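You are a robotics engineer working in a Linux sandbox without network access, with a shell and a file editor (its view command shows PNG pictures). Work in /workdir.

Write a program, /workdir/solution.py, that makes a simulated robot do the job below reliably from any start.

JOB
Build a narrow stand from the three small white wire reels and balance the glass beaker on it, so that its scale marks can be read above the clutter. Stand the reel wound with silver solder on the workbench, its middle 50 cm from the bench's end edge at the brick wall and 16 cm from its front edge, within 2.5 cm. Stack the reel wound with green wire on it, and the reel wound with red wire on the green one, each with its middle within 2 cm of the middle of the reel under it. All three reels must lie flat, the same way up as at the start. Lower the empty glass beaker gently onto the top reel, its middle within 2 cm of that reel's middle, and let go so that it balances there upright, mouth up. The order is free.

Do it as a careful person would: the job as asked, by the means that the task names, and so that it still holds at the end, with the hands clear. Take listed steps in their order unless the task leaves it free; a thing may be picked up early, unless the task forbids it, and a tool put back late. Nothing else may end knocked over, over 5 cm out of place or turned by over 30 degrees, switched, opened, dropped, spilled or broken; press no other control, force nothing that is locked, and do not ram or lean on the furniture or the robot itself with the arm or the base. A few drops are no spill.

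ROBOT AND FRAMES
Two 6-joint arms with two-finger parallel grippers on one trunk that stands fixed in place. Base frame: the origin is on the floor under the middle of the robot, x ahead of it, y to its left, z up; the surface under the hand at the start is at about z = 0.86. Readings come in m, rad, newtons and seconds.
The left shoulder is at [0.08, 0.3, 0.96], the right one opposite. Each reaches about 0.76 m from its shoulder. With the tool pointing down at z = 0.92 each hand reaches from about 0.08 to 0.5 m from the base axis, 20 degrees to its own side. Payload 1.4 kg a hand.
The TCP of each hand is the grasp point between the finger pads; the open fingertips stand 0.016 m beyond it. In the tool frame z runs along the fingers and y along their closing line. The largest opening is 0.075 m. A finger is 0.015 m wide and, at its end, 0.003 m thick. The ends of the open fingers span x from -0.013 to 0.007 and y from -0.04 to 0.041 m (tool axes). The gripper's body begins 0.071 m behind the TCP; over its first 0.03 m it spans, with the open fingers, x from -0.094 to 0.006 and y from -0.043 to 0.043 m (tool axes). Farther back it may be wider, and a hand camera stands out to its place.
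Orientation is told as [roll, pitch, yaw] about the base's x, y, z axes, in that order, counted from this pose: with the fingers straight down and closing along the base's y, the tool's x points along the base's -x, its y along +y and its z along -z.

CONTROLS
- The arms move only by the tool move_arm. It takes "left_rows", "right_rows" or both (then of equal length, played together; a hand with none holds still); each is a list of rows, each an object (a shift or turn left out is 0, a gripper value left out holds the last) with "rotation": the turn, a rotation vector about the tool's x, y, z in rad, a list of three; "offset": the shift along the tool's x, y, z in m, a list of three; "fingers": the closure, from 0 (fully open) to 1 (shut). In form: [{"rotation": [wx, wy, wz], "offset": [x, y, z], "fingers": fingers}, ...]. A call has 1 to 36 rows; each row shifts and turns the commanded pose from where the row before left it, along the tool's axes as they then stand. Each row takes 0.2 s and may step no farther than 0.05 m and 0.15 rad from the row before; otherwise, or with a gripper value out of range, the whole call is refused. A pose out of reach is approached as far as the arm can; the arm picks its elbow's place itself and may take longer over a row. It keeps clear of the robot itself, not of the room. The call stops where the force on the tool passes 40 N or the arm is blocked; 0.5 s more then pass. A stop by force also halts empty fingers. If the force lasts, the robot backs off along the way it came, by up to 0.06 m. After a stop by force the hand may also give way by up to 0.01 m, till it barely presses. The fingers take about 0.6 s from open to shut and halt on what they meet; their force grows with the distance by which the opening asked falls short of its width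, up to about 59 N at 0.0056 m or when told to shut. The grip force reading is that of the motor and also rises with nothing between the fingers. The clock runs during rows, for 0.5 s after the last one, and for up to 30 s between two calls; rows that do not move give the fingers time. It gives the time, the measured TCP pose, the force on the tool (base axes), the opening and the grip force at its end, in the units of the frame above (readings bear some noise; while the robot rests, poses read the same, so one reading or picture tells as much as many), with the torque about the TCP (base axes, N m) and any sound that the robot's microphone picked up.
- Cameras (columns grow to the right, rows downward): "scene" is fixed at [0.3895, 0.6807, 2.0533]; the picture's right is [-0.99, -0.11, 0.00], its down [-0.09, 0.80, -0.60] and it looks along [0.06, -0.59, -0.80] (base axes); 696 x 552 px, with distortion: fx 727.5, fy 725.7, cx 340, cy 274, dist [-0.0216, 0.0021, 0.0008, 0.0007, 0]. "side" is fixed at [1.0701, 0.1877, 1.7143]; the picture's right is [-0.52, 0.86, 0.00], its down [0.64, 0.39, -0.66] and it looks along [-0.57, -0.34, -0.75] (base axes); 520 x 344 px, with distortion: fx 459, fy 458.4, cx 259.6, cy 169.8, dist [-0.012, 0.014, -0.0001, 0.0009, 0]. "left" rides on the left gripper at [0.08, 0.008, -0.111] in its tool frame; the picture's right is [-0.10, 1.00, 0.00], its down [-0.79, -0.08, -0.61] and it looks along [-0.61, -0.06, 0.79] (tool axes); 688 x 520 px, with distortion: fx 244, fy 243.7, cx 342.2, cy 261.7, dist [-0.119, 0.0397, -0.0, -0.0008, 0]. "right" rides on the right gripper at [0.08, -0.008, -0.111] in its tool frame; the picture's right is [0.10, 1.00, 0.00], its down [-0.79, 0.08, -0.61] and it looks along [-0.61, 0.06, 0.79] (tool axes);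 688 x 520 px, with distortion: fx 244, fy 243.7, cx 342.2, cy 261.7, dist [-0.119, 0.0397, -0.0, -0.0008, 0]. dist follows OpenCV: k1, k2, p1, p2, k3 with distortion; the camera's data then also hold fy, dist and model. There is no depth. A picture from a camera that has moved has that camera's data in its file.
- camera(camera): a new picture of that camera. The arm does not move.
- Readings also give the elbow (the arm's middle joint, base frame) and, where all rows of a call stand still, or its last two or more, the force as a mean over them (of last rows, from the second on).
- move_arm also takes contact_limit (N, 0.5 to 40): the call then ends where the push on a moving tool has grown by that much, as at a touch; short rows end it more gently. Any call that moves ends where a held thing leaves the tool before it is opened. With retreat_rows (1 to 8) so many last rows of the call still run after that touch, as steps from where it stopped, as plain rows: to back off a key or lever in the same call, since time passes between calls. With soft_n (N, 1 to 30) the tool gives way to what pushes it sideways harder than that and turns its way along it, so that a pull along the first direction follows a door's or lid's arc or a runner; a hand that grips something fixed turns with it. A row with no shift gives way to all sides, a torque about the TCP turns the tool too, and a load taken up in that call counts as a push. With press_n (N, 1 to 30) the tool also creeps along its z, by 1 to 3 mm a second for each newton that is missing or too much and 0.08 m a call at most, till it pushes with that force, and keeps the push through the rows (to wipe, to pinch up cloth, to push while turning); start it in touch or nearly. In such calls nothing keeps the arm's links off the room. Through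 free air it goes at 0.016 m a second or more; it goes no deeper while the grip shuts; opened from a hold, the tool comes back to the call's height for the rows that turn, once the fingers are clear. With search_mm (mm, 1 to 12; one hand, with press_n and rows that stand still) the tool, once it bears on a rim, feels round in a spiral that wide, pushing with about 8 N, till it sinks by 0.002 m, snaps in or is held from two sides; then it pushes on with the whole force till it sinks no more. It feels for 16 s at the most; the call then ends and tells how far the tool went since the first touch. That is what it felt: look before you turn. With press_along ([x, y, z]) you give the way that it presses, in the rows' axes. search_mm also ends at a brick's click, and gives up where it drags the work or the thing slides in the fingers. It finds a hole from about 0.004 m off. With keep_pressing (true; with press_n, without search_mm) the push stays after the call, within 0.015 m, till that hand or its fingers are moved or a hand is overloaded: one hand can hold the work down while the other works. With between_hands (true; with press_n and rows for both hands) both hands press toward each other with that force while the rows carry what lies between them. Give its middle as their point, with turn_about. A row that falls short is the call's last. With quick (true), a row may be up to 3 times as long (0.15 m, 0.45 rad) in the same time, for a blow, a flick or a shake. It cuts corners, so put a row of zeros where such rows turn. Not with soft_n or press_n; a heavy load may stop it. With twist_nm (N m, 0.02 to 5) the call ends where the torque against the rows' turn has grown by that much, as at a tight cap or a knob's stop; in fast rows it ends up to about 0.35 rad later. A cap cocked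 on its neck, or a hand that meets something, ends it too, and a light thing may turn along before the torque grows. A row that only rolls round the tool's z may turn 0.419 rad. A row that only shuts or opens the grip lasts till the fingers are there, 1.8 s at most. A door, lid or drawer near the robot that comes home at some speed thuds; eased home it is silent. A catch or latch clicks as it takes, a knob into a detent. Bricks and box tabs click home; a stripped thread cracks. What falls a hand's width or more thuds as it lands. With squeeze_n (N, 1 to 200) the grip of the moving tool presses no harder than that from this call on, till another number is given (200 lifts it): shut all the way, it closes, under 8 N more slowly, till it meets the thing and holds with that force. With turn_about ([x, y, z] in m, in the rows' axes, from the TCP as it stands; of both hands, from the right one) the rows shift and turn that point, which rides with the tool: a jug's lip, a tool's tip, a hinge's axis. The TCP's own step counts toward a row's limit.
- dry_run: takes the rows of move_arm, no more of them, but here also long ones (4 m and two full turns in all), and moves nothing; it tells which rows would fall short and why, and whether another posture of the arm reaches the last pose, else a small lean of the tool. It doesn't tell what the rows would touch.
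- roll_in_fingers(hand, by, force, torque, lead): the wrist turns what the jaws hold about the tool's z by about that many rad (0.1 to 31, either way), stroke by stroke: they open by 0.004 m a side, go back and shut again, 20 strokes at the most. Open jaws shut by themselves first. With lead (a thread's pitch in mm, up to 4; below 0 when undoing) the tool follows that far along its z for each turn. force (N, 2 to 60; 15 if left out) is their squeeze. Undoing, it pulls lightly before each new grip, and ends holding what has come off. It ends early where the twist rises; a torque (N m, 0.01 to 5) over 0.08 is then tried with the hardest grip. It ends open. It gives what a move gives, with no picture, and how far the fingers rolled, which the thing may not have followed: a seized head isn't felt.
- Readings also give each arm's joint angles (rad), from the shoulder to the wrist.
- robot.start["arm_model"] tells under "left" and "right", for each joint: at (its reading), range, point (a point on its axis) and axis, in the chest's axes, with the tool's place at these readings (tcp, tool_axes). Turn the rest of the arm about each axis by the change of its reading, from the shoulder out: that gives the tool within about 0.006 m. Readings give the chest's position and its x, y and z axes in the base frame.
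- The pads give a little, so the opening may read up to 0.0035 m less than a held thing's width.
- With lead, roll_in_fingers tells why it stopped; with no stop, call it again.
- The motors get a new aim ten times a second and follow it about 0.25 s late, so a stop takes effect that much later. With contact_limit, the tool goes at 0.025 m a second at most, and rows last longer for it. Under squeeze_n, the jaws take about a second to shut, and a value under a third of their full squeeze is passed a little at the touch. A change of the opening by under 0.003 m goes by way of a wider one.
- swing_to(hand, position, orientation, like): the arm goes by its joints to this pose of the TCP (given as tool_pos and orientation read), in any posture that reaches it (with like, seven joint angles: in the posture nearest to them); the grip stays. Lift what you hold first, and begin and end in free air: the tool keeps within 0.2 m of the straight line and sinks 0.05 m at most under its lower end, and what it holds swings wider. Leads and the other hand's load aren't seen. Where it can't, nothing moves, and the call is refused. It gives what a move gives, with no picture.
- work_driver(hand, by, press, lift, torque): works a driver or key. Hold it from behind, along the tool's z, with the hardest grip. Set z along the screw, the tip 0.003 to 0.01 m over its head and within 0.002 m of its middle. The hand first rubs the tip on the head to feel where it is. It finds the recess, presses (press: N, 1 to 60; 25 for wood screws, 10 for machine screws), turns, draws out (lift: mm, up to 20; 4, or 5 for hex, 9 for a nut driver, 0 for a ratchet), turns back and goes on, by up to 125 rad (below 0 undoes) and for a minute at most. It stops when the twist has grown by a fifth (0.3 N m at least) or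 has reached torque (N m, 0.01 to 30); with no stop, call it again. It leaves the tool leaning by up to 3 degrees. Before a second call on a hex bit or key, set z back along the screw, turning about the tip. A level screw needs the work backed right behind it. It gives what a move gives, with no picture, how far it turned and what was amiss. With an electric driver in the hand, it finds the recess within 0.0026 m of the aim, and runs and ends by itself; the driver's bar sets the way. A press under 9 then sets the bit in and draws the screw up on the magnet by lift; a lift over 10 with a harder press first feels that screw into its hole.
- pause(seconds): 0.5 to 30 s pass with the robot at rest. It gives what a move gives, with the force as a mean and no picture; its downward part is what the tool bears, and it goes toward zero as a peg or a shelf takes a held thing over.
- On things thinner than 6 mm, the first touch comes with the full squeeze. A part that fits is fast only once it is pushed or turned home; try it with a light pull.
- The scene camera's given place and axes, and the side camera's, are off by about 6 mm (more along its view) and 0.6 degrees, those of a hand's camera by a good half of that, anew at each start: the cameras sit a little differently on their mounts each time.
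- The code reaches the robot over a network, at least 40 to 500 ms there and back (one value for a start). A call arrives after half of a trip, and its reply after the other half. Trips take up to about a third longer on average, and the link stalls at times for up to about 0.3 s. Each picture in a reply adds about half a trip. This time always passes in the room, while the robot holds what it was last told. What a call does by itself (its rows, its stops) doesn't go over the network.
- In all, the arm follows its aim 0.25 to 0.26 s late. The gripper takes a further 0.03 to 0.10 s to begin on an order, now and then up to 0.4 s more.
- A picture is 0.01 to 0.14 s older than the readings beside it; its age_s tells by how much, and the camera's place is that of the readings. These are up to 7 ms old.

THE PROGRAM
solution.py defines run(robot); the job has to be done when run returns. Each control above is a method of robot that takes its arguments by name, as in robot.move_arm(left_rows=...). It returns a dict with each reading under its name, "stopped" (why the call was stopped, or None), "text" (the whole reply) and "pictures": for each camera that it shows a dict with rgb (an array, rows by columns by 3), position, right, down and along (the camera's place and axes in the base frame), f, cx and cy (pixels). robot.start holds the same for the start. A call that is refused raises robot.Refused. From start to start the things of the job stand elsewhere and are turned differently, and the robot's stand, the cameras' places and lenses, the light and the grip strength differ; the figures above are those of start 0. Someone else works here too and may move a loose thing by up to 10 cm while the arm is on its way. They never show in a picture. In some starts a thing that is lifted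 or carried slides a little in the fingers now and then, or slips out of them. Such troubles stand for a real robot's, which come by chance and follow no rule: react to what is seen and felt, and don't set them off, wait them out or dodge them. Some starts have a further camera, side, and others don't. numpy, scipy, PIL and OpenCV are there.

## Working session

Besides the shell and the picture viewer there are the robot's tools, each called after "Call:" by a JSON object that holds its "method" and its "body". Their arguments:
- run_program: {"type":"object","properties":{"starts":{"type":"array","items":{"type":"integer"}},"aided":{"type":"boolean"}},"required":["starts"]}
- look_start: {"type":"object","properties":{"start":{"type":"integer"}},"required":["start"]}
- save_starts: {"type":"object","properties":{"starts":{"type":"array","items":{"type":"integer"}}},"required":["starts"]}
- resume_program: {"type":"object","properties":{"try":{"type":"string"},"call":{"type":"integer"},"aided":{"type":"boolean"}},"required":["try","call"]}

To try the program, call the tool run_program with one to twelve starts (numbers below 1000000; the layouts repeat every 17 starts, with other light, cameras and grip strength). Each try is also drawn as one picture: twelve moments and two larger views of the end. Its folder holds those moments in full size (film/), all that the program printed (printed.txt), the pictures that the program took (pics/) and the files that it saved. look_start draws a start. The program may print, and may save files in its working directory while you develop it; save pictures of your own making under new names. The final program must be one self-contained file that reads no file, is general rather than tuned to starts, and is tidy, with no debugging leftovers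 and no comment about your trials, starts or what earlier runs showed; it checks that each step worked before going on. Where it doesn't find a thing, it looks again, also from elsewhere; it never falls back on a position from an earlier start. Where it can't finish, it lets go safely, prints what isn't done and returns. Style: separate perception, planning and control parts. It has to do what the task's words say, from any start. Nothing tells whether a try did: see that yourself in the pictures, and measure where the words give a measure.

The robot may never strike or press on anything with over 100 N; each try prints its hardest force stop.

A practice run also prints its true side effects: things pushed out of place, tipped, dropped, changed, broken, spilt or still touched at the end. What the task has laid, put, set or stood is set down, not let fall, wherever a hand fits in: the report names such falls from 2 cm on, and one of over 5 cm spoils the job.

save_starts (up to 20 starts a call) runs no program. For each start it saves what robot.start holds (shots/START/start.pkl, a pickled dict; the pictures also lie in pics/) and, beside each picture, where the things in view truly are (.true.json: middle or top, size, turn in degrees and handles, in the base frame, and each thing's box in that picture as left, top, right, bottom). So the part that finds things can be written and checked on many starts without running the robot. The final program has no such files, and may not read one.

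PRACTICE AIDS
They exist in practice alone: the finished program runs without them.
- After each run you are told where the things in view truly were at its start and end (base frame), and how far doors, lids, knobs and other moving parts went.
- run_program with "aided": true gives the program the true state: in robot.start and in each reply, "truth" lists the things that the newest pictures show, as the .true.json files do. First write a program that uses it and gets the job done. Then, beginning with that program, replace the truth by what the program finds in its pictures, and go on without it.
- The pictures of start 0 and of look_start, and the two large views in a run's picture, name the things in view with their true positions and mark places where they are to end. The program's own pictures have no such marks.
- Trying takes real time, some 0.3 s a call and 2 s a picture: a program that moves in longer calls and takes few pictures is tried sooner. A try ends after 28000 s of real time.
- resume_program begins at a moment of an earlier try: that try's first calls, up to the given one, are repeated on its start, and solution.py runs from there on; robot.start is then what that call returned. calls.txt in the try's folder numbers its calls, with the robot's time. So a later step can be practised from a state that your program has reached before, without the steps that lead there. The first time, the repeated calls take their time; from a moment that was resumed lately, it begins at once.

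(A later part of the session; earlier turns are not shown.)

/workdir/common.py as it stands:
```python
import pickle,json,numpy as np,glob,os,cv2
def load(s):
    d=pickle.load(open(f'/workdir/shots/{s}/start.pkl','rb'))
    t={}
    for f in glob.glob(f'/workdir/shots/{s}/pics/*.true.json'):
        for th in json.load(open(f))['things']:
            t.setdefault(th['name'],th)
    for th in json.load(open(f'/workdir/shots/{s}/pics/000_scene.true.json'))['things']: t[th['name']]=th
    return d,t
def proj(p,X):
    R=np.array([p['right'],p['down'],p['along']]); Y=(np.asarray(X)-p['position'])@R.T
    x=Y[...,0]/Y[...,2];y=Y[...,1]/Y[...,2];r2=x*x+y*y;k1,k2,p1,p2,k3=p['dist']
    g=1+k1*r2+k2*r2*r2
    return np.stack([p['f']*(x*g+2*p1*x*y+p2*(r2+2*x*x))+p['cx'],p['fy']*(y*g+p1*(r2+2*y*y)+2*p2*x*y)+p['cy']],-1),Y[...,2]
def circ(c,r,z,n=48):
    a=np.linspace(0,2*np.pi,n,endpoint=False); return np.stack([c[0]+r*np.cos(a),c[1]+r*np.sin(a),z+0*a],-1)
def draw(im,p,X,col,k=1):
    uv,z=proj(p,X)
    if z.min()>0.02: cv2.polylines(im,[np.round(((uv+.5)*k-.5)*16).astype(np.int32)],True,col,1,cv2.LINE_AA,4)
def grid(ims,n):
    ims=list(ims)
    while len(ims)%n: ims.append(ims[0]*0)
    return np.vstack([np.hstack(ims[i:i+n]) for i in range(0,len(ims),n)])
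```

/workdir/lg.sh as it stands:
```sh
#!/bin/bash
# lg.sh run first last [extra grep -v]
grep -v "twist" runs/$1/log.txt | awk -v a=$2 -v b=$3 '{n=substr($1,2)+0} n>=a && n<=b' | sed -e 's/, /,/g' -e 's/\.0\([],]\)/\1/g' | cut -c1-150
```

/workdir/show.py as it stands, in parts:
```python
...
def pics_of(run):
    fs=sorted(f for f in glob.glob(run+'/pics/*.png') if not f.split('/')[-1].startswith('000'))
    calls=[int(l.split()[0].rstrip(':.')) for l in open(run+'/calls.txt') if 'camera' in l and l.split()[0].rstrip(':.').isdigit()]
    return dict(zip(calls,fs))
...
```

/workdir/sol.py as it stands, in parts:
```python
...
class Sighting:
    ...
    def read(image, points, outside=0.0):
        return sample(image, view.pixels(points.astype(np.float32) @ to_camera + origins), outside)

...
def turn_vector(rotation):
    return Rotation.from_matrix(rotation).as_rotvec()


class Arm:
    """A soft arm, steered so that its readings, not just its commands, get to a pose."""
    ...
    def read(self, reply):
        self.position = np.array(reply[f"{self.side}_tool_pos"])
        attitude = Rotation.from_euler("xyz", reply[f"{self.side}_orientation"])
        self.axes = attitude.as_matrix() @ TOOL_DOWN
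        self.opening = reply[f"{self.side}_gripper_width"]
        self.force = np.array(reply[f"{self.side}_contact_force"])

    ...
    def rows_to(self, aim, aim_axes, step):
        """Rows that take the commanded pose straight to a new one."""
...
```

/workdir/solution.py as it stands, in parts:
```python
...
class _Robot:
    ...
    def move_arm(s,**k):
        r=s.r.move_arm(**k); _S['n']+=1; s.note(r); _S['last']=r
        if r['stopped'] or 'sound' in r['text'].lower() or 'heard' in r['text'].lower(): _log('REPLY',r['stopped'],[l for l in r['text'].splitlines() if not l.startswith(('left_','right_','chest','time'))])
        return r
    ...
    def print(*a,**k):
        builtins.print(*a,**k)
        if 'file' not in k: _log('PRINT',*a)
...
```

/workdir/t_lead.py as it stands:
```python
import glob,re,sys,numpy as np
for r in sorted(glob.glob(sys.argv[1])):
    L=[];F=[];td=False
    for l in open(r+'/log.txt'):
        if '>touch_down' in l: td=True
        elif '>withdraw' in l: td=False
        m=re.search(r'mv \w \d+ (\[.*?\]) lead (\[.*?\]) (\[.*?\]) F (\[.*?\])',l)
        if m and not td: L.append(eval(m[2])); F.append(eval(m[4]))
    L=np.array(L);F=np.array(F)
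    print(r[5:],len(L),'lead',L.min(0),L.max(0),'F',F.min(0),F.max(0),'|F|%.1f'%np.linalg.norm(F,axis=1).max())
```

```bash
cd /workdir; grep "mv r" runs/013_start108/log.txt | sed -e 's/, /,/g' | awk '{split($8,a,/[][,]/); printf "%s:%d ",substr($1,2),a[4]}'; echo; ./lg.sh 013_start108 227 252 | grep -v fit | cut -c1-135; cat runs/013_start108/calls.txt | awk '{$1="";$2="";print}' | sort | uniq -c | sort -rn | head
```

```text
3:4 4:-1 12:-2 14:-1 16:1 18:-4 20:0 28:-1 30:-5 32:-8 34:-8 36:-5 38:11 39:12 41:15 43:3 44:3 46:-3 47:-2 49:-2 50:-2 51:-3 52:-1 53:0 54:-3 55:-6 56:-8 57:-10 58:-12 59:2 60:2 61:10 62:3 63:6 64:1 66:-2 69:-5 71:-4 73:-9 75:-10 77:-9 79:7 80:9 82:0 83:2 85:0 86:-2 87:-2 88:-3 89:-2 90:-2 91:1 92:-1 93:-3 94:2 95:3 96:11 97:9 98:11 99:1 101:-1 104:-5 106:0 108:-5 110:-6 112:-7 114:-7 116:11 117:10 119:0 120:0 122:0 124:7 125:12 127:-1 128:-2 130:-2 133:8 134:15 135:16 137:12 138:10 139:6 140:1 141:-1 142:-2 143:-5 144:-4 145:-5 146:-4 147:0 148:-3 149:-5 150:1 151:1 152:10 153:9 154:7 155:4 157:-2 160:-3 162:-2 164:-4 166:-12 167:-12 169:-6 170:35 171:51 172:60 173:68 174:66 175:47 228:53 230:60 232:49 234:54 236:53 238:49 239:53 240:54 242:54 244:63 245:62 246:65 247:69 248:68 249:67 251:70 252:66 253:65 254:65 255:66 256:66 258:68 259:68 260:71 261:70 262:70 263:71 264:71 265:68 266:61 267:60 268:58 269:54 270:56 271:53 272:54 273:58 274:53 275:55 276:52 277:50 278:56 279:56 280:71 281:64 282:62 283:57 284:59 286:46 289:56 291:54 293:53 295:57 297:53 299:50 301:54 303:59 305:71 306:71 307:70 308:71 309:71 310:71 311:52 312:50 313:48 314:57 315:58 316:73 317:65 318:64 319:66 320:66 322:48 325:53 327:53 329:65 331:49 333:55 334:53 336:48 337:51 339:55 340:55 342:55 344:65 345:62 346:62 347:67 348:68 349:69 351:56 353:70 354:69 355:69 356:68 357:69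 358:67 360:58 363:65 364:65 365:65 366:65 367:65 368:62 370:58 372:56 373:57 374:51 375:50 376:57 377:54 378:52 379:62 380:60 382:48 526:51 528:56 530:51 532:48 534:51 536:54 538:60 539:60 541:53 543:53 545:52 547:52 549:66 550:64 551:67 552:72 553:70 554:73 555:51 556:50 557:57 558:58 559:66 560:69 561:68 562:51 564:46 567:52 569:44 682:48 684:50 686:50 688:44 696:46 698:52 700:48 702:46 
[227 331] MAP 2 [('bea',[7.1,-2]),('red',[8.7,-1.7]),('gre',[9.8,-1.3]),('sol',[9.1,-1.5])] off [[-3.5,1.8,5.1],[-5.6,3.9,13.1]] miss [
[227 331] PLAN red reel right 46.0 [0,0] [531.7,49.3,860] [614.8,-45.3,916] 1.27
[227 331] >inspect_stack
[228 337]   mv r 10 [531.7,-81.6,1036.6] lead [-0.2,5.7,53.8] [0.6,-0.4,0.7] F [-6.3,-2.5,-3.3] w 75.0
[230 339]   mv r 4 [457.9,6.2,1036.3] lead [-0.9,1.7,60.2] [1.2,-1.4,0.2] F [3.9,2.7,2.5] w 75.0
[231 339] >close_in
[232 342]   mv r 5 [499.3,47.2,982.1] lead [3,4.3,49.7] [0.1,-0.9,0.4] F [-2.3,-1.3,1] w 75.0
[234 344]   mv r 3 [519.8,62,924.6] lead [4.1,6.8,54.6] [0.5,-1.1,0.4] F [-4.2,-3.7,-0.2] w 75.0
[236 346]   mv r 1 [523.8,66.3,932.4] lead [1.7,5,53.3] [0.4,-0.6,0.4] F [-4.4,-4,-1.3] w 75.0
[238 348]   mv r 2 [523.1,67.7,900.2] lead [2.6,4.9,49.4] [0.4,-0.3,0.4] F [0.4,-0.5,2.1] w 75.0
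[239 349]   mv r 1 [522.9,67.2,892.6] lead [4.6,6,53] [0.7,-0.6,0.2] F [-4,-3.6,0.8] w 75.0
[240 350]   mv r 1 [525,68.8,894.5] lead [4.4,5.4,54.8] [0.9,-0.7,0.1] F [-5,-3.6,-0.6] w 75.0
[241 350] >take
[242 352]   mv r 1 [526.1,68.7,894.6] lead [3.3,5.5,54.7] [0.8,-0.7,0.1] F [-4.4,-4.2,-0.4] w 51.1
[243 352] >convey
[244 354]   mv r 1 [524.6,67,905.6] lead [4.9,7.6,63.6] [1.4,-1.8,-0.1] F [-5.2,-5.1,-2.5] w 51.1
[245 355]   mv r 1 [527.8,70.9,907.9] lead [3.8,6.1,62] [1.4,-1.7,-0.1] F [2.4,1.9,0.2] w 51.1
[246 356]   mv r 1 [526.3,69.6,904.8] lead [4.1,6,65.1] [1.6,-1.8,0] F [3.7,3.1,0.1] w 51.1
[247 358]   mv r 1 [525.6,68,900.7] lead [5.2,7.4,69.2] [1.9,-2.2,0.2] F [3.8,3.7,-1.4] w 51.1
[248 359]   mv r 1 [526.6,68.9,901.9] lead [5.2,8,68] [1.9,-2.3,0.3] F [1.4,1.3,-0.7] w 51.1
[249 360]   mv r 1 [527.1,70.1,902] lead [4.8,7.3,67.9] [1.8,-2,0.3] F [5,4,-1.4] w 51.1
[251 362]   mv r 1 [525.3,67.9,899.5] lead [5.1,8.5,70.4] [2,-2.2,0.3] F [5.3,5.5,-0.5] w 51.1
[252 363]   mv r 1 [526.4,69.6,903.1] lead [5.4,8.3,66.8] [2,-2.2,0.3] F [-3.4,-3,-1.6] w 51.1
    493   s move_arm
    214   s camera
```

```bash
cd /workdir; ./lg.sh 013_start108 160 176 | cut -c1-135; sed -n 172,182p runs/013_start108/calls.txt; ./lg.sh 010_start6 0 900 | grep "mv r" | awk '{split($8,a,/[][,]/); printf "%s:%d,%d,%d ",substr($1,2),a[2],a[3],a[4]}' | cut -c1-2500
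```

```text
[160 234]   mv r 10 [531.3,-76,1043.8] lead [-0.8,0.9,-3.6] [-0.4,0.6,0.9] F [-6.2,-2.5,-4.2] w 75.0
[161 234]    fit gre m0.82 d [3.4,9.7,-3.2] ax [-0.3,-0.4] err [7.1,13.3,9.9] z 28.0 tilt 0 
[161 234]    fit sol m0.68 d [-0.7,0.7,0] ax [0,-0] err [5.5,12,9.1] z 0.0 tilt 0 L
[162 237]   mv r 5 [482.9,60,1041.6] lead [0.8,0.6,-2.6] [-0.4,-0.1,0.6] F [-1.3,-1.8,0] w 75.0
[163 237]    fit red m0.85 d [1.1,14.7,-1.2] ax [-0,0.2] err [4.1,16.9,11.9] z 0.0 tilt 0 
[163 237] >close_in
[164 240]   mv r 5 [528.1,106.6,979.5] lead [1.1,3.4,-4.2] [-0.1,-0.4,0.4] F [-5.7,-5.2,-2.9] w 75.0
[165 240]    fit red m0.92 d [-1.8,-0.6,4.8] ax [-0.5,0.4] err [2.2,17,16.9] z 0.0 tilt 0 
[166 242]   mv r 3 [548.5,129.6,940.7] lead [-2.5,-0.3,-12.1] [-1.4,1.1,0.2] F [-4.7,-5.1,-1] w 75.0
[167 243]   mv r 1 [545.9,127.9,933.4] lead [-2.9,-1.8,-12.6] [-1.2,1,-0.1] F [-4.9,-5.6,-0.1] w 75.0
[168 243]    fit red m0.14 d [-9.2,7.7,5.5] ax [-0.2,0.1] err [-1.9,-27.6,22.4] z 0.0 tilt 0 
[168 243] >put_back
[168 243] >withdraw
[169 245]   mv r 3 [544.1,126,927.5] lead [-1.1,0.1,-6.7] [-0.5,0.2,-0] F [-3.6,-3.7,0] w 75.0
[170 246]   mv r 2 [536.1,119.2,920.4] lead [3.2,3.6,35.4] [1.5,-2.1,-0.1] F [3.4,3,-2.2] w 75.0
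[171 248]   mv r 3 [541.2,122.6,946.3] lead [2.3,3.7,51.6] [1.3,-1.8,-0] F [1.9,1.4,-3] w 75.0
[172 249]   mv r 1 [540.6,122.5,953.9] lead [2.1,3.9,60.2] [0.7,-1.1,0] F [-0.6,-0.6,-1] w 75.0
[173 250]   mv r 3 [521,106.6,998.8] lead [2.7,3.5,68.7] [1.8,-2.1,0.1] F [10.6,8.9,2.6] w 75.0
[173 250] PRINT Looking again: the red reel is no longer where it was.
[173 250] >review
[173 250] >overview
[174 252]   mv r 3 [522.1,108.5,1038.4] lead [1.6,1.6,66.6] [1.6,-1.2,-0] F [1.8,2.4,0.9] w 75.0
[175 256]   mv r 13 [301.4,-298.7,1057.7] lead [0.2,0.3,47.3] [0.9,-0.7,0.2] F [2.6,0.9,1.8] w 75.0
172 248.8 s move_arm
173 250.4 s move_arm
174 251.9 s move_arm
175 255.5 s move_arm
176 255.8 s camera
177 256.2 s camera
178 261.4 s move_arm
179 261.6 s camera
180 274.0 s move_arm
181 274.3 s camera
182 276.6 s move_arm
3:0,0,4 4:0,1,0 11:0,0,-1 13:0,1,-1 15:0,0,-4 17:0,0,-6 19:0,0,1 21:-3,0,-2 29:1,2,-3 31:1,-2,-5 33:0,-1,-8 35:0,0,-8 36:0,0,11 37:0,0,11 38:-1,0,11 39:-1,1,7 40:-1,1,-2 43:0,2,-4 45:0,1,6 47:1,0,-2 49:3,0,-1 51:-1,0,-11 52:-2,0,-7 53:-2,0,-4 54:-2,0,-1 55:-2,0,1 57:0,3,5 58:1,3,5 60:0,3,1 62:3,3,4 64:3,5,5 66:2,4,15 67:2,3,18 69:2,3,15 70:2,4,16 71:2,4,14 72:3,4,12 73:3,5,9 74:4,5,7 75:2,4,3 76:1,3,1 77:0,2,0 78:2,2,1 79:2,2,3 80:3,2,3 81:3,2,1 82:0,0,0 83:-3,0,-2 84:0,0,5 85:-1,1,1 86:0,1,14 87:1,1,13 88:-2,0,8 89:0,0,8 90:-1,0,5 92:-2,0,-3 95:0,2,-3 97:0,-1,2 99:0,0,-7 101:0,0,-7 103:-1,0,-6 105:-1,0,-5 107:4,3,10 108:5,3,15 110:1,3,0 111:2,3,0 113:3,2,12 114:2,1,15 116:1,2,0 117:1,3,0 119:0,3,0 122:0,3,0 124:0,3,1 125:0,2,0 126:0,2,0 127:0,2,0 128:0,2,-2 129:0,2,-4 130:0,2,2 131:0,2,-1 132:0,2,11 133:-1,2,12 134:-2,1,6 135:-1,-1,2 137:-2,1,-2 191:0,2,-4 193:-3,-2,4 195:1,-1,-7 197:4,1,0 198:3,2,2 200:0,0,-6 201:0,0,-7 203:0,0,-7 205:3,2,5 206:2,3,5 208:0,2,11 209:0,3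,13 211:1,1,0 212:2,0,0 214:-8,-9,-52 215:-22,-19,-61 216:-22,-20,-50 219:-27,-22,-60 220:-27,-21,-60 221:-28,-21,-60 222:-28,-21,-60 223:-28,-21,-59 224:-28,-21,-59 225:1,3,7 226:0,4,4 227:0,3,3 228:0,3,5 229:0,2,0 230:0,1,-3 231:0,0,-4 232:0,1,-3 233:0,1,-5 234:1,1,-4 235:1,1,-3 236:1,1,-4 237:1,1,-3 238:1,1,-4 239:0,0,-5 240:0,0,-6 241:-2,-2,-9 242:-5,-4,-12 243:-5,-3,-4 244:0,0,0 245:1,1,12 246:1,1,11 247:-4,0,4 248:0,1,-6 249:-1,0,8 251:-2,0,-3 254:2,3,0 256:0,1,-2 258:1,0,-3 260:-1,0,1 262:0,3,-5 264:1,2,-2 266:-1,1,-8 267:0,1,-6 269:0,2,-4 271:3,3,14 272:2,4,12 274:1,2,14 276:3,0,0 277:2,0,0 279:1,3,0 282:1,3,5 283:1,3,11 284:0,3,16 285:0,3,13 287:1,3,12 288:1,3,11 289:2,3,9 290:3,4,6 291:2,3,3 292:2,3,1 293:1,2,-1 294:1,2,-1 295:1,2,-2 296:1,2,-4 297:1,2,-1 298:1,1,-4 299:1,2,-4 300:-1,0,-7 301:-3,0,-9 302:0,0,-2 303:0,1,-2 304:1,1,15 305:0,1,9 306:0,0,11 307:0,0,10 308:-3,0,4 310:-2,0,-2 313:-1,3,-3 315:-1,0,7 317:0,1,-4 319:3,2,0 321:0,0,-8 322:0,0,-7 324:0,0,-5 326:3,3,7 327:1,4,8 329:0,4,15 330:-1,2,15 332:4,2,3 333:3,1,1 335:3,0,0 338:2,0,-1 340:2,1,-2 341:1,1,-4 342:1,1,-6 343:2,1,0 344:-1,0,-4 345:-4,-1,-6 346:0,1,2 347:0,1,-1 348:0,1,0 349:0,0,5 350:-2,-2,3 352:-2,0,-3 
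```

```bash
cd /workdir; cat sol.py > solution.py; cat >> solution.py <<'E'

def run(robot):
    a=Arm(robot,'right')
    def go(d,rot=np.eye(3)):
        rows=a.rows_to(a.aim+d,rot@a.aim_axes,.02)+[{"offset":[0,0,0]}]
        r=robot.move_arm(right_rows=rows); a.read(r)
        print(d,(a.position*1000).round(1),((a.aim-a.position)*1000).round(1),np.degrees(turn_vector(a.aim_axes@a.axes.T)).round(1),a.force,r['stopped'],[l for l in r['text'].splitlines() if not l.startswith(('left_','right_','chest','time'))],[k for k in r if not k.startswith(('left_','right_'))])
    go(np.array([0,0,.035])); go(np.array([0,0,.03])); go(np.array([0,0,0.])); go(np.array([0.04,0.04,0]));go(np.array([0,0,0.])); go(np.array([-.08,-.08,0.03])); go(np.array([0,0,0.]))
E
```

```text
(no output)
```

Call:
{"method": "resume_program", "body": {"try": "013_start108", "call": 169, "aided": true}}

```text
start 108: the program ran to its end; ended at 254 s after 7 calls; force stops 0; side effects: none; picture: runs/014_start108/film.png
truly, at the start (base frame, m): solder reel middle [0.638, -0.201, 0.874], turned -11.0 degrees; workbench right end top [0.63, -0.22, 0.86], turned -90.0 degrees; green wire reel middle [0.548, -0.217, 0.874], turned -44.0 degrees; red wire reel middle [0.548, 0.112, 0.874], turned -172.0 degrees; lab beaker middle [0.598, 0.256, 0.907], turned -145.0 degrees; vice jaw middle [0.395, -0.42, 0.93], slid to 0.0 (shut 0.0, open 0.08); vice screw bar middle [0.32, -0.42, 0.906], turned to 0.0 degrees (shut 0.0, open 200.0); parts scale tare button middle [0.729, -0.315, 0.879], slid to -0.0 (shut 0.0, open 0.002); control cable middle [0.767, 0.423, 0.863]; cell tester middle [0.765, -0.095, 0.871], turned -90.0 degrees; connector box middle [0.802, 0.341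, 0.88], turned -85.0 degrees; hook down button middle [0.742, 0.52, 0.903], slid to -0.0 (shut 0.0, open 0.003); test button middle [0.785, -0.122, 0.884], slid to -0.0 (shut 0.0, open 0.003); copper wire coil middle [0.753, 0.082, 0.862], turned 90.0 degrees; brass wire coil middle [0.73, 0.044, 0.862], turned 130.0 degrees; hook up button middle [0.742, 0.55, 0.903], slid to -0.0 (shut 0.0, open 0.003)
truly, at the end (base frame, m): solder reel middle [0.605, -0.043, 0.874], turned 26.0 degrees; workbench right end top [0.63, -0.22, 0.86], turned -90.0 degrees; green wire reel middle [0.605, -0.044, 0.902], turned -14.0 degrees; red wire reel middle [0.542, 0.165, 0.874], turned -170.0 degrees; lab beaker middle [0.598, 0.256, 0.907], turned -145.0 degrees; brass wire coil middle [0.73, 0.044, 0.862], turned 130.0 degrees; copper wire coil middle [0.753, 0.082, 0.862], turned 90.0 degrees; cell tester middle [0.765, -0.095, 0.871], turned -90.0 degrees; blue load tray middle [0.796, 0.004, 0.864], turned -90.0 degrees; test button middle [0.785, -0.122, 0.884], slid to -0.0 (shut 0.0, open 0.003); AA cell middle [0.846, -0.062, 0.867], turned -6.0 degrees; big flat screwdriver middle [0.88, 0.102, 0.875], turned 63.0 degrees; AA cell middle [0.85, -0.088, 0.867], turned -1.0 degrees; AA cell middle [0.846, -0.114, 0.867], turned 4.0 degrees; steel rule middle [0.823, 0.233, 0.86], turned -77.0 degrees; AA cell middle [0.85, -0.14, 0.867], turned 9.0 degrees
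truly, parts that move: vice jaw slides from 0 (shut) to 80 (open) mm: 0 at the start, 0 to 0 on the way, 0 at the end; vice screw bar turns from 0 (shut) to 200 (open) degrees: 0 at the start, 0 to 0 on the way, 0 at the end; parts scale tare button slides from 0 (shut) to 2 (open) mm: -0 at the start, -0 to -0 on the way, -0 at the end; hook down button slides from 0 (shut) to 3 (open) mm: -0 at the start, -0 to -0 on the way, -0 at the end; test button slides from 0 (shut) to 3 (open) mm: -0 at the start, -0 to -0 on the way, -0 at the end; hook up button slides from 0 (shut) to 3 (open) mm: -0 at the start, -0 to -0 on the way, -0 at the end; hoist line slides from -44 (shut) to 69 (open) mm: 0 at the start, 0 to 0 on the way, 0 at the end; crane hook turns from -100 (shut) to 100 (open) degrees: -0 at the start, -0 to -0 on the way, -0 at the end
out of reach, approached as far as the arm can: row 1 (row 1: the arm is stretched; short by 0.01 m and 0.0 rad)', "right joints allow a turn about the tool's z of: [2.094, -2.094]"] ['stopped', 'text', 'time', 'right hand out of reach, approached as far as the arm can', "right joints allow a turn about the tool's z of", 'chest position', 'chest axes', 'truth', 'pictures']
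[0.   0.   0.03] [537.1 119.7 902.4] [ 7.   6.1 90.1] [ 2.8 -3.1  0. ] [ 0.   0.5 -3.8] None ['right hand out of reach, approached as far as the arm can: row 1 (row 1: the arm is stretched; short by 0.012 m and 0.0 rad)', "right joints allow a turn about the tool's z of: [2.094, -2.094]"] ['stopped', 'text', 'time', 'right hand out of reach, approached as far as the arm can', "right joints allow a turn about the tool's z of", 'chest position', 'chest axes', 'truth', 'pictures']
[0. 0. 0.] [540.5 123.  919.5] [ 3.6  2.8 73. ] [ 1.3 -1.4 -0. ] [ 0.1  0.2 -2.3] None ["right joints allow a turn about the tool's z of: [2.094, -2.094]"] ['stopped', 'text', 'time', "right joints allow a turn about the tool's z of", 'chest position', 'chest axes', 'truth', 'pictures']
[0.04 0.04 0.  ] [540.5 123.  919.5] [43.6 42.8 73. ] [ 1.3 -1.4 -0. ] [ 0.9 -0.2 -1.4] None ['right hand out of reach, approached as far as the arm can: row 1 (row 1: the arm is stretched; short by 0.018 m and 0.0 rad)', "right joints allow a turn about the tool's z of: [2.094, -2.094]"] ['stopped', 'text', 'time', 'right hand out of reach, approached as far as the arm can', "right joints allow a turn about the tool's z of", 'chest position', 'chest axes', 'truth', 'pictures']
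[0. 0. 0.] [540.5 123.  919.6] [43.6 42.8 72.9] [ 1.3 -1.4 -0. ] [ 0.6  0.5 -1.6] None ["right joints allow a turn about the tool's z of: [2.094, -2.094]"] ['stopped', 'text', 'time', "right joints allow a turn about the tool's z of", 'chest position', 'chest axes', 'truth', 'pictures']
[-0.08 -0.08  0.03] [461.   45.4 956.4] [43.1 40.4 66.1] [ 1.1 -1.   0.4] [ 6.4  5.5 -0.1] None ["right joints allow a turn about the tool's z of: [2.094, -2.094]"] ['stopped', 'text', 'time', "right joints allow a turn about the tool's z of", 'chest position', 'chest axes', 'truth', 'pictures']
[0. 0. 0.] [461.1  45.4 956.1] [43.  40.4 66.4] [ 1.2 -1.1  0.4] [4.  3.7 0.8] None ["right joints allow a turn about the tool's z of: [2.094, -2.094]"] ['stopped', 'text', 'time', "right joints allow a turn about the tool's z of", 'chest position', 'chest axes', 'truth', 'pictures']
```

```bash
cd /workdir; python3 t_lead.py 'runs/013*'; ./lg.sh 010_start6 208 216 | cut -c1-135; ./lg.sh 013_start108 420 432 | cut -c1-135; ./lg.sh 013_start100 296 312 | cut -c1-135;  ./lg.sh 013_start102 212 222 | cut -c1-135
```

```text
013_start100 232 lead [ -4.   -4.8 -11.3] [ 7.1  4.5 29.7] F [-11.9  -4.6  -6.3] [12.1  7.   3. ] |F|14.6
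013_start101 139 lead [ -5.   -2.1 -10.6] [ 6.   5.2 25.7] F [-10.1  -6.3  -4.4] [10.8  5.2  4.3] |F|11.7
013_start102 142 lead [ -4.3  -5.3 -11.6] [ 6.4  4.7 23.9] F [-8.2 -5.4 -4.7] [9.3 8.3 3.5] |F|12.6
013_start103 160 lead [-4.9 -4.7 -9.6] [ 5.5  4.1 25.4] F [-8.8 -5.  -4.3] [8.9 5.6 3.6] |F|10.5
013_start104 138 lead [-4.4 -2.8 -9.6] [ 7.6  5.7 24.1] F [-10.4  -4.7  -4.4] [11.3  4.5  2.9] |F|11.9
013_start105 127 lead [ -3.9  -3.4 -10.1] [ 6.2  3.7 24.6] F [-12.   -4.7  -4.1] [10.7  4.3  3.6] |F|12.7
013_start106 138 lead [ -4.3  -3.7 -11.4] [ 6.1  6.  26.2] F [-11.4  -4.1  -4.1] [12.3  4.6  4.1] |F|12.9
013_start107 120 lead [ -3.4  -2.4 -12.7] [ 7.   5.2 26.8] F [-9.2 -8.  -5.8] [11.5  5.3  5.3] |F|13.2
013_start108 381 lead [ -3.8  -5.1 -12.6] [ 7.6  8.6 73.9] F [-13.9  -9.1  -6.1] [11.7  8.9  4.3] |F|16.0
013_start109 101 lead [-3.8 -4.9 -8.5] [ 6.3  3.6 19. ] F [-6.5 -5.  -4.3] [8.4 3.8 3.1] |F|9.3
[208 274]   mv r 3 [535.8,27.7,966.3] lead [0.8,2.9,11.9] [1.2,-1.4,-0.3] F [-0.6,-0.8,-2] w 51.2
[209 275]   mv r 1 [536.1,27.8,971.6] lead [-0.6,3.1,13.6] [1.2,-1.5,-0] F [4.5,3.7,-0.5] w 51.2
[210 275]    fit red m0.87 d [0,-0,0] ax [0.3,0.3] err [2.2,14.5,17] z 73.0 tilt 0 
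[211 278]   mv r 8 [591.3,1.6,968.4] lead [1.6,1.3,-0.7] [0.3,-0.1,0.1] F [-7.6,-4,-2.9] w 51.2
[212 278]   mv r 1 [593.2,0.7,954.1] lead [2.2,0.8,-0.4] [0.2,-0.3,0.2] F [-7.7,-3.7,-2.6] w 51.2
[213 278]    fit red m0.88 d [0,-0,0] ax [0.3,0.2] err [5.4,10.5,16.6] z 56.0 tilt 1 
[214 280]   mv r 3 [646.6,-7.7,992.9] lead [-8.3,-9.9,-52.4] [-3.3,6.6,-0.5] F [-11.5,-4.6,2.8] w 51.2
[215 282]   mv r 3 [650.4,-8.4,950.3] lead [-22.3,-19.4,-61.5] [-5.4,9.7,-1.2] F [4.2,2.9,8.3] w 51.2
[216 283]   mv r 1 [639.3,-16.6,936.3] lead [-22.9,-20.7,-50.1] [-5.1,8.4,-0.9] F [10.4,5.5,9] w 51.2
[420 582]   mv l 4 [595.1,70.9,965.1] lead [4.3,-3.6,6.3] [-0.3,-1.3,-0.1] F [-4.2,2.3,-1.2] w 67.6
[421 582]    fit bea m0.38 d [0,0,-0] ax [2.7,-1.1] err [0.8,-6.1,13.8] z 18.0 tilt 6 F
[421 582]    fit bea m0.61 d [3.7,-1.8,-0.8] ax [-0.7,1] err [4.5,-7.9,13.1] z 18.0 tilt 6 H
[422 585]   mv l 5 [594.6,69.4,1040.2] lead [0.9,-1,21.6] [-1.1,-2.7,0.1] F [-0.5,0.4,-3.5] w 67.6
[423 586]   mv l 1 [592.5,70.8,1060.4] lead [0.7,0.2,16.4] [-1,-2.2,0] F [3.5,-1.8,-0.9] w 67.6
[424 586]    fit bea m0.51 d [-0,0,-0] ax [-1.2,1.1] err [4.3,-7.3,14.8] z 112.0 tilt 6 F
[424 586]    fit bea m0.52 d [-0.6,0.3,0.7] ax [-2.1,1.1] err [3.7,-7,15.5] z 112.0 tilt 6 H
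[425 589]   mv l 8 [588.6,-7.2,1063.4] lead [3.3,-3.2,7.1] [-0.6,-1.2,-0.2] F [-4.7,3.4,-3.5] w 67.6
[426 590]   mv l 1 [591.6,-10.7,1054.5] lead [3.8,-3.4,6.7] [-0.6,-1.3,-0.2] F [-9.8,6.3,-4.5] w 67.6
[427 590]    fit bea m0.49 d [-0,-0,-0] ax [-0.5,1.2] err [3.6,-8.1,13.7] z 107.0 tilt 6 F
[427 590]    fit bea m0.53 d [6.5,-4.3,-4.2] ax [-0.9,0.8] err [10.1,-12.4,9.5] z 107.0 tilt 6 H
[428 593]   mv l 4 [597.5,-53.6,1054.2] lead [2.6,-4.5,6.2] [-0.6,-1.1,-0.2] F [-6,4.7,-2.4] w 67.6
[429 593]    fit bea m0.46 d [-0,-0,-0] ax [-0.7,1.2] err [2.7,-8.6,14.3] z 106.0 tilt 6 F
[429 593]    fit bea m0.51 d [0.8,-0.6,-1.6] ax [0.7,0.1] err [3.5,-9.2,12.7] z 106.0 tilt 6 H
[429 593] >line_up
[430 593]    fit red m0.35 d [11.5,-5.3,-1.6] ax [-0,0.2] err [11.7,-16.7,2.6] z 56.0 tilt 0 
[430 593] >put_back
[431 595]   mv l 1 [596.7,-55,1053.2] lead [2.3,-3.8,6.8] [-0.7,-1.2,-0.2] F [-9.3,5.7,-4.7] w 67.6
[432 598]   mv l 8 [593,25.6,1040.9] lead [1.5,1.1,20.5] [-1.3,-2.5,0.2] F [6.1,-3.8,0.1] w 67.6
[296 384]   mv l 2 [725.1,163.4,951.4] lead [3,-2.7,2.5] [0.1,-1,-0.2] F [-9.3,2.9,-0.4] w 68.5
[297 384]    fit bea m0.54 d [-0,-0,-0] ax [0.2,0.2] err [4.1,-1.8,-4.1] z 21.0 tilt 0 F
[297 384]    fit bea m0.69 d [3.5,-1,-2.9] ax [2.8,-0.4] err [7.6,-2.9,-7] z 21.0 tilt 0 H
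[298 387]   mv l 7 [679.2,81.9,933.5] lead [3.9,-2,21.5] [-0.8,-2.8,0] F [6.2,-2.8,-1.9] w 68.5
[299 388]   mv l 1 [680.4,82.1,949.1] lead [4.2,-2.2,24.6] [-1.2,-3.2,-0.1] F [1.3,-0.1,-1.8] w 68.5
[300 388]    fit bea m0.59 d [0,-0,0] ax [3.5,-1.3] err [7.7,-0.9,-5.4] z 17.0 tilt 1 F
[300 388]    fit bea m0.72 d [2.2,-1,-1.4] ax [4.1,-1.8] err [10,-1.9,-6.8] z 17.0 tilt 1 H
[301 390]   mv l 2 [662.6,62,958] lead [1.8,-3,19] [-1,-2.8,-0.2] F [6.4,-2.2,-0.6] w 68.5
[302 392]   mv l 1 [660.2,61.4,952] lead [2.4,-3.2,19.1] [-1,-2.6,-0.2] F [-1.3,0.8,-1.5] w 68.5
[303 392]    fit bea m0.52 d [0,-0,0] ax [2.8,-1] err [7.4,-2.4,-6.1] z 21.0 tilt 0 F
[303 392]    fit bea m0.70 d [2.6,-1.3,-1.7] ax [3.6,-1.7] err [9.9,-3.6,-7.8] z 21.0 tilt 0 H
[304 394]   mv l 5 [659.7,61.8,1039.5] lead [0.4,-2.3,25.4] [-1.2,-2.8,-0.2] F [-2,1,-3.2] w 68.5
[305 395]   mv l 1 [658.7,62.1,1045.9] lead [-0.1,-1.9,25.2] [-1.2,-2.9,-0.2] F [0.5,0.2,-2.9] w 68.5
[306 395]    fit bea m0.66 d [-0,0,0] ax [4,-1.6] err [10.3,-2.9,-7.6] z 114.0 tilt 0 F
[306 395]    fit bea m0.69 d [-0.9,0.5,0.8] ax [3.2,-1.5] err [9.4,-2.4,-6.8] z 114.0 tilt 0 H
[307 398]   mv l 8 [614.7,-17.5,1062.8] lead [3,-3.8,8.5] [-0.6,-1.6,-0.1] F [-5.4,4.1,-3.4] w 68.5
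[308 399]   mv l 1 [618.2,-19.8,1045.8] lead [3.5,-3.6,8.1] [-0.7,-1.6,-0.2] F [-1.7,0,-1.4] w 68.5
[309 399]    fit bea m0.56 d [-0,-0,-0] ax [3.7,-2.3] err [10.4,-2.6,-7.7] z 114.0 tilt 1 F
[309 399]    fit bea m0.60 d [0.8,-0.6,-0.8] ax [4.1,-2.7] err [11.2,-3.2,-8.5] z 114.0 tilt 1 H
[310 402]   mv l 3 [616,-50.8,1047.7] lead [2.2,-3.6,6.4] [-0.6,-1.2,-0.2] F [-8.1,5.1,-5.1] w 68.5
[311 402]    fit bea m0.53 d [-0,-0,-0] ax [3,-2.2] err [11,-3.3,-7.6] z 116.0 tilt 0 F
[311 402]    fit bea m0.61 d [1.5,-1.1,-1.6] ax [4,-3.3] err [12.5,-4.5,-9.2] z 116.0 tilt 0 H
[311 402] >line_up
[312 402]    fit red m0.14 d [15.6,-18.6,3.4] ax [-0.1,-0.2] err [24.6,-24.5,-2] z 56.0 tilt 0 
[312 402] >put_back
[212 260]   mv l 1 [557.5,-58.7,1037.2] lead [3.4,-5.3,9.3] [-0.9,-1.3,-0.3] F [-4,3.6,-2.5] w 68.0
[213 260]    fit bea m0.54 d [-0,0,-0] ax [2.4,-1.4] err [11.4,-2.3,-12.9] z 114.0 tilt 0 F
[213 260]    fit bea m0.61 d [0.2,-0.2,-1] ax [3.5,-2.5] err [11.6,-2.5,-13.9] z 114.0 tilt 0 H
[214 262]   mv l 4 [568.3,-107.7,1040.4] lead [1.8,-1.8,7.4] [-0.8,-1.1,-0.2] F [-8.2,8.3,-4.7] w 68.0
[215 262]    fit bea m0.57 d [-0,0,-0] ax [2,-1.3] err [12.7,-2.4,-12.2] z 117.0 tilt 0 F
[215 262]    fit bea m0.60 d [-0.3,0.3,-0.4] ax [2.5,-1.9] err [12.4,-2.2,-12.6] z 117.0 tilt 0 H
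[215 262] >line_up
[216 262]    fit red m0.22 d [17.2,-24.8,5.4] ax [0.3,0.2] err [27.7,-28.8,-4.1] z 56.0 tilt 0 
[216 262] >put_back
[217 264]   mv l 1 [567.3,-105.9,1033] lead [1.1,-0.2,12.3] [-1.2,-1.4,-0.1] F [-3.6,2.5,-2] w 68.0
[218 266]   mv l 8 [556.2,-19.8,1031.9] lead [2.2,1.5,18.1] [-1.6,-2.4,0.2] F [0.3,-1.5,-0.3] w 68.0
[219 267]   mv l 1 [557.9,-18,1037.9] lead [1.7,1.3,17.9] [-1.5,-2.4,0.2] F [5.5,-3.4,0] w 68.0
[220 269]   mv l 4 [556,23.4,1038.8] lead [2.5,0.5,16.8] [-1.4,-2.3,0.1] F [3.1,-3.2,-0.4] w 68.0
[221 270]   mv l 1 [556.4,23.1,1039] lead [3,-0.1,15.5] [-1.1,-2.1,0] F [-4.3,1.8,-3.3] w 68.0
[222 272]   mv l 5 [559.3,22.2,957.5] lead [0.5,0.2,3.7] [-0.7,-1.1,-0.1] F [-0.3,-0.4,1.8] w 68.0
```

```bash
cd /workdir; python3 show.py runs/013_start108 "[430]"; cp pics/show.png pics/a.png; python3 show.py runs/013_start100 "[312]"; cp pics/show.png pics/b.png; python3 show.py runs/013_start102 "[216,213]"; python3 -c "
import cv2,numpy as np
cv2.imwrite('pics/show.png',np.vstack([np.hstack([cv2.imread('pics/a.png'),cv2.imread('pics/b.png')]),cv2.imread('pics/show.png')]))"
```

```text
(no output)
```

View /workdir/pics/show.png

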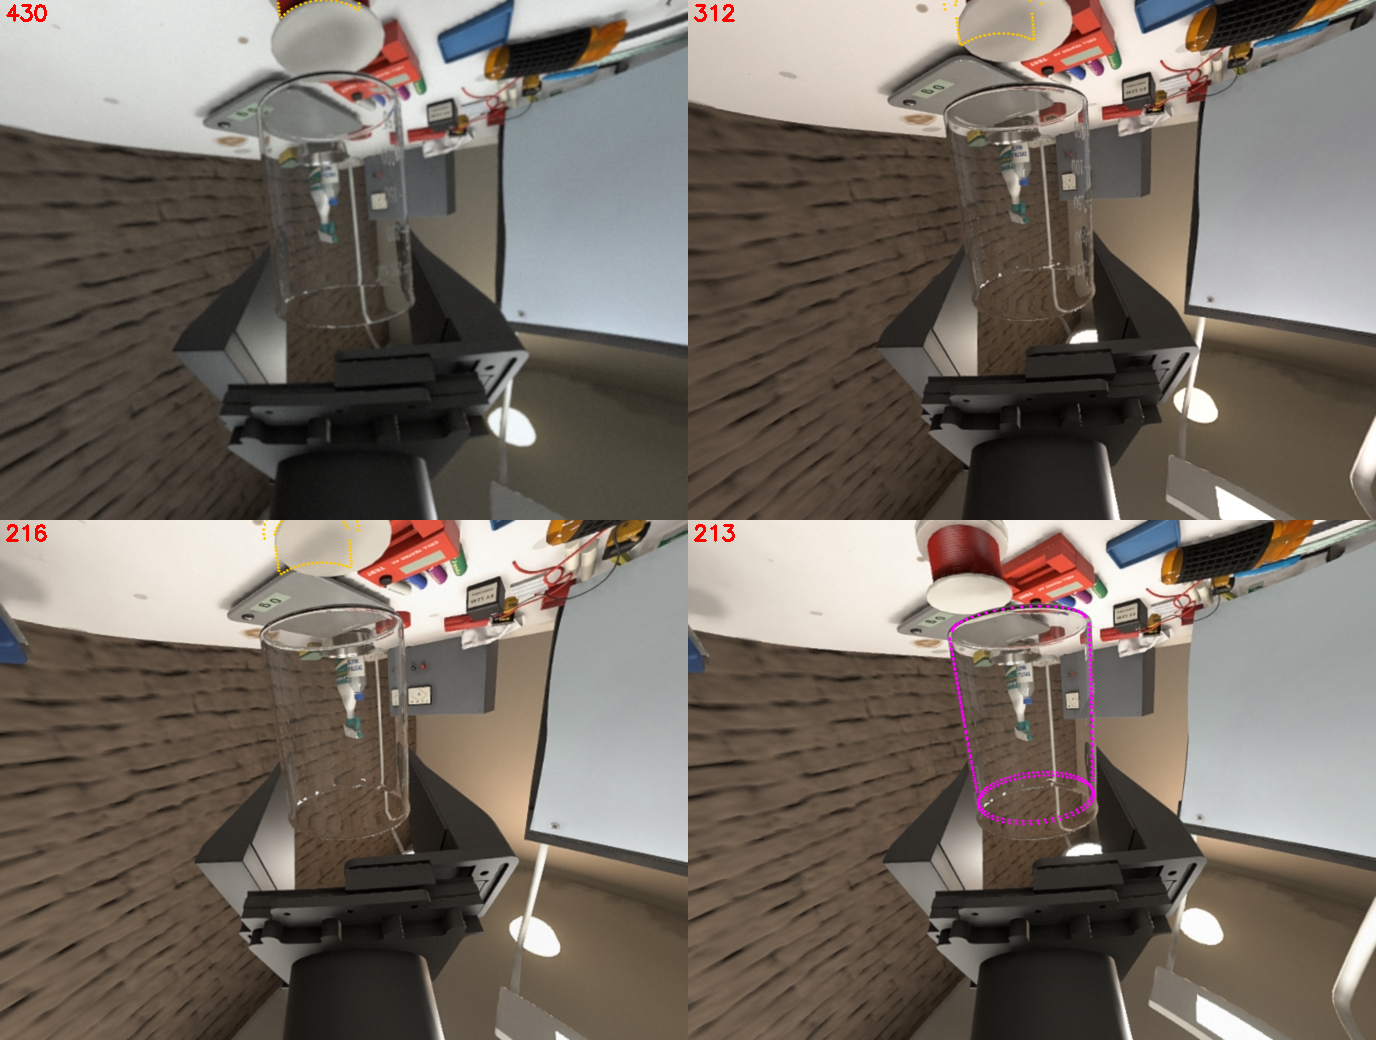

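```bash
cd /workdir; python3 - <<'E'
from show import *
P=pics_of('runs/013_start108')
ims=[cv2.resize(cv2.imread(P[n]),(688,520)) for n in (662,668)]+[cv2.resize(cv2.imread(P[n]),(688,520)) for n in [k for k in P if k>672][:4:3]]
cv2.imwrite('pics/show.png',grid(ims,2))
E
for r in 013_start108 013_start101 012_start11; do echo $r; grep " H$" runs/$r/log.txt | sed -e 's/, /,/g' | awk '{printf "%s%s:%s z%s t%s d%s| ",$1,$2,$4,$13,$15,$7}' | cut -c1-3300; echo; done
```

```text
013_start108
[4072]:sol z17.0 t0 d[-0.1,0.0,0.0]| [4276]:sol z14.0 t2 d[-0.2,-0.0,0.2]| [4580]:sol z16.0 t4 d[0.1,0.0,0.1]| [4884]:sol z13.0 t6 d[-0.3,-0.1,0.1]| [81128]:sol z16.0 t1 d[0.2,0.1,0.1]| [84131]:sol z17.0 t1 d[0.2,0.1,0.1]| [118176]:gre z19.0 t0 d[0.2,-0.0,0.1]| [121180]:gre z19.0 t1 d[0.2,0.1,0.0]| [123182]:gre z20.0 t1 d[0.4,0.1,-0.1]| [126186]:gre z49.0 t1 d[0.2,0.1,0.1]| [129190]:gre z56.0 t1 d[0.2,0.1,-0.0]| [131192]:gre z55.0 t1 d[0.1,0.0,-0.0]| [132192]:gre z55.0 t1 d[0.1,0.0,-0.0]| [136197]:gre z38.0 t1 d[0.4,0.2,0.0]| [192286]:red z18.0 t0 d[-0.0,-0.0,0.1]| [196292]:red z15.0 t1 d[0.1,-0.0,-0.0]| [198295]:red z13.0 t2 d[-0.1,0.1,-0.0]| [201298]:red z14.0 t2 d[-0.2,0.1,-0.0]| [250360]:red z6.0 t0 d[0.0,0.0,-0.1]| [257368]:red z8.0 t0 d[0.1,0.1,-0.2]| [304434]:red z15.0 t0 d[0.1,0.0,0.0]| [350496]:red z5.0 t0 d[0.2,0.1,-0.0]| [352498]:red z81.0 t1 d[0.0,0.0,0.2]| [359507]:red z69.0 t0 d[-0.0,-0.0,0.2]| [361510]:red z75.0 t1 d[-0.1,-0.1,0.2]| [362510]:red z75.0 t1 d[0.0,-0.0,0.2]| [369518]:red z59.0 t1 d[-0.0,-0.1,0.2]| [371520]:red z64.0 t1 d[0.0,-0.0,0.2]| [414573]:bea z21.0 t0 d[0.2,-0.0,-2.4]| [417577]:bea z23.0 t2 d[1.6,-0.4,-2.7]| [419580]:bea z19.0 t2 d[-1.0,0.4,0.8]| [421582]:bea z18.0 t6 d[3.7,-1.8,-0.8]| [424586]:bea z112.0 t6 d[-0.6,0.3,0.7]| [427590]:bea z107.0 t6 d[6.5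,-4.3,-4.2]| [429593]:bea z106.0 t6 d[0.8,-0.6,-1.6]| [480661]:bea z15.0 t1 d[-0.5,0.3,-0.2]| [482663]:bea z19.0 t1 d[-0.5,0.3,-0.1]| [484666]:bea z107.0 t3 d[5.6,-2.7,-4.3]| [487670]:bea z108.0 t2 d[0.8,-0.4,-2.6]| [489672]:bea z110.0 t2 d[1.0,-0.6,-3.2]| [600823]:bea z17.0 t0 d[-0.6,0.9,-1.1]| [602826]:bea z22.0 t4 d[7.5,-3.8,-2.1]| [604828]:bea z110.0 t4 d[-0.3,0.1,3.2]| [607832]:bea z110.0 t4 d[-2.3,1.6,2.2]| [609835]:bea z110.0 t4 d[0.0,-0.1,-1.9]| [666911]:bea z17.0 t0 d[-0.1,-0.0,-1.2]| [668914]:bea z17.0 t3 d[0.4,-0.2,0.3]| 

013_start101
[4772]:sol z17.0 t1 d[1.8,-0.1,0.3]| [4975]:sol z2.0 t0 d[0.5,0.1,-18.4]| [77112]:sol z19.0 t1 d[0.1,-0.0,-0.0]| [79115]:sol z24.0 t1 d[-0.0,-0.0,0.2]| [82118]:sol z18.0 t1 d[0.1,0.0,-0.1]| [125168]:gre z19.0 t1 d[0.1,0.0,-0.1]| [127170]:gre z24.0 t1 d[0.1,0.0,-0.0]| [129171]:gre z52.0 t0 d[0.1,0.0,-0.0]| [132175]:gre z54.0 t0 d[0.1,0.0,0.0]| [134177]:gre z58.0 t0 d[0.1,0.0,-0.1]| [135177]:gre z58.0 t0 d[0.1,0.0,-0.1]| [137179]:gre z38.0 t0 d[0.1,0.0,-0.0]| [172224]:bea z14.0 t1 d[-0.1,-0.1,-1.1]| [175228]:bea z20.0 t0 d[-0.2,-0.0,-0.1]| [177231]:bea z23.0 t0 d[0.1,0.1,-0.4]| [217279]:red z15.0 t0 d[0.2,0.2,-0.0]| [220283]:red z23.0 t1 d[0.3,0.2,-0.1]| [222285]:red z16.0 t0 d[0.3,0.2,-0.1]| [224287]:red z82.0 t0 d[0.2,0.1,-0.1]| [226290]:red z87.0 t1 d[0.3,0.1,-0.1]| [228292]:red z85.0 t1 d[0.1,0.0,-0.0]| [229292]:red z85.0 t1 d[0.1,-0.0,-0.0]| [231294]:red z70.0 t1 d[0.1,0.0,-0.0]| [271339]:bea z20.0 t1 d[-1.1,-0.7,-0.1]| [276344]:bea z25.0 t1 d[-1.7,-1.0,0.0]| [279348]:bea z109.0 t1 d[-1.5,-0.9,0.2]| [282352]:bea z113.0 t1 d[-4.7,-2.0,1.4]| [284354]:bea z108.0 t1 d[-0.8,-0.4,-0.0]| [285354]:bea z108.0 t1 d[-0.8,-0.4,-0.1]| [287356]:bea z95.0 t1 d[-0.3,-0.2,-0.1]| 

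012_start11
[5686]:sol z0.0 t0 d[1.8,0.1,-17.5]| [82121]:sol z20.0 t0 d[0.5,0.0,-0.3]| [84124]:sol z21.0 t1 d[0.4,0.2,-0.3]| [86126]:sol z20.0 t0 d[0.5,0.2,-0.4]| [126174]:gre z21.0 t1 d[-0.0,-0.0,0.0]| [129177]:gre z21.0 t0 d[0.2,0.1,-0.1]| [132180]:gre z55.0 t0 d[-0.0,0.0,0.1]| [135184]:gre z57.0 t0 d[0.0,-0.0,0.1]| [137185]:gre z56.0 t0 d[0.0,0.0,0.1]| [138185]:gre z56.0 t0 d[0.0,0.0,0.1]| [143191]:gre z43.0 t0 d[0.1,0.0,0.0]| [184240]:red z18.0 t0 d[0.1,0.0,-0.0]| [186243]:red z19.0 t1 d[0.2,0.2,-0.1]| [188245]:red z21.0 t0 d[-0.5,-0.4,0.1]| [190248]:red z78.0 t1 d[-0.5,-0.4,0.1]| [192250]:red z86.0 t0 d[-0.5,-0.3,0.1]| [194252]:red z86.0 t0 d[-0.6,-0.3,0.1]| [195252]:red z86.0 t0 d[-0.6,-0.3,0.1]| [197254]:red z68.0 t0 d[-0.3,-0.2,0.0]| [239303]:bea z14.0 t2 d[-0.5,0.3,0.0]| [242306]:bea z24.0 t1 d[0.5,-0.2,-0.2]| [245310]:bea z14.0 t1 d[0.0,0.0,-0.1]| [247312]:bea z23.0 t1 d[-1.4,0.9,0.3]| [250315]:bea z111.0 t1 d[-1.1,0.6,0.3]| [253318]:bea z114.0 t1 d[-0.6,0.4,0.0]| [255320]:bea z106.0 t1 d[-1.6,1.4,0.0]| [256320]:bea z106.0 t1 d[-1.5,1.3,0.0]| [258322]:bea z98.0 t1 d[0.4,-0.3,-0.2]| 
```

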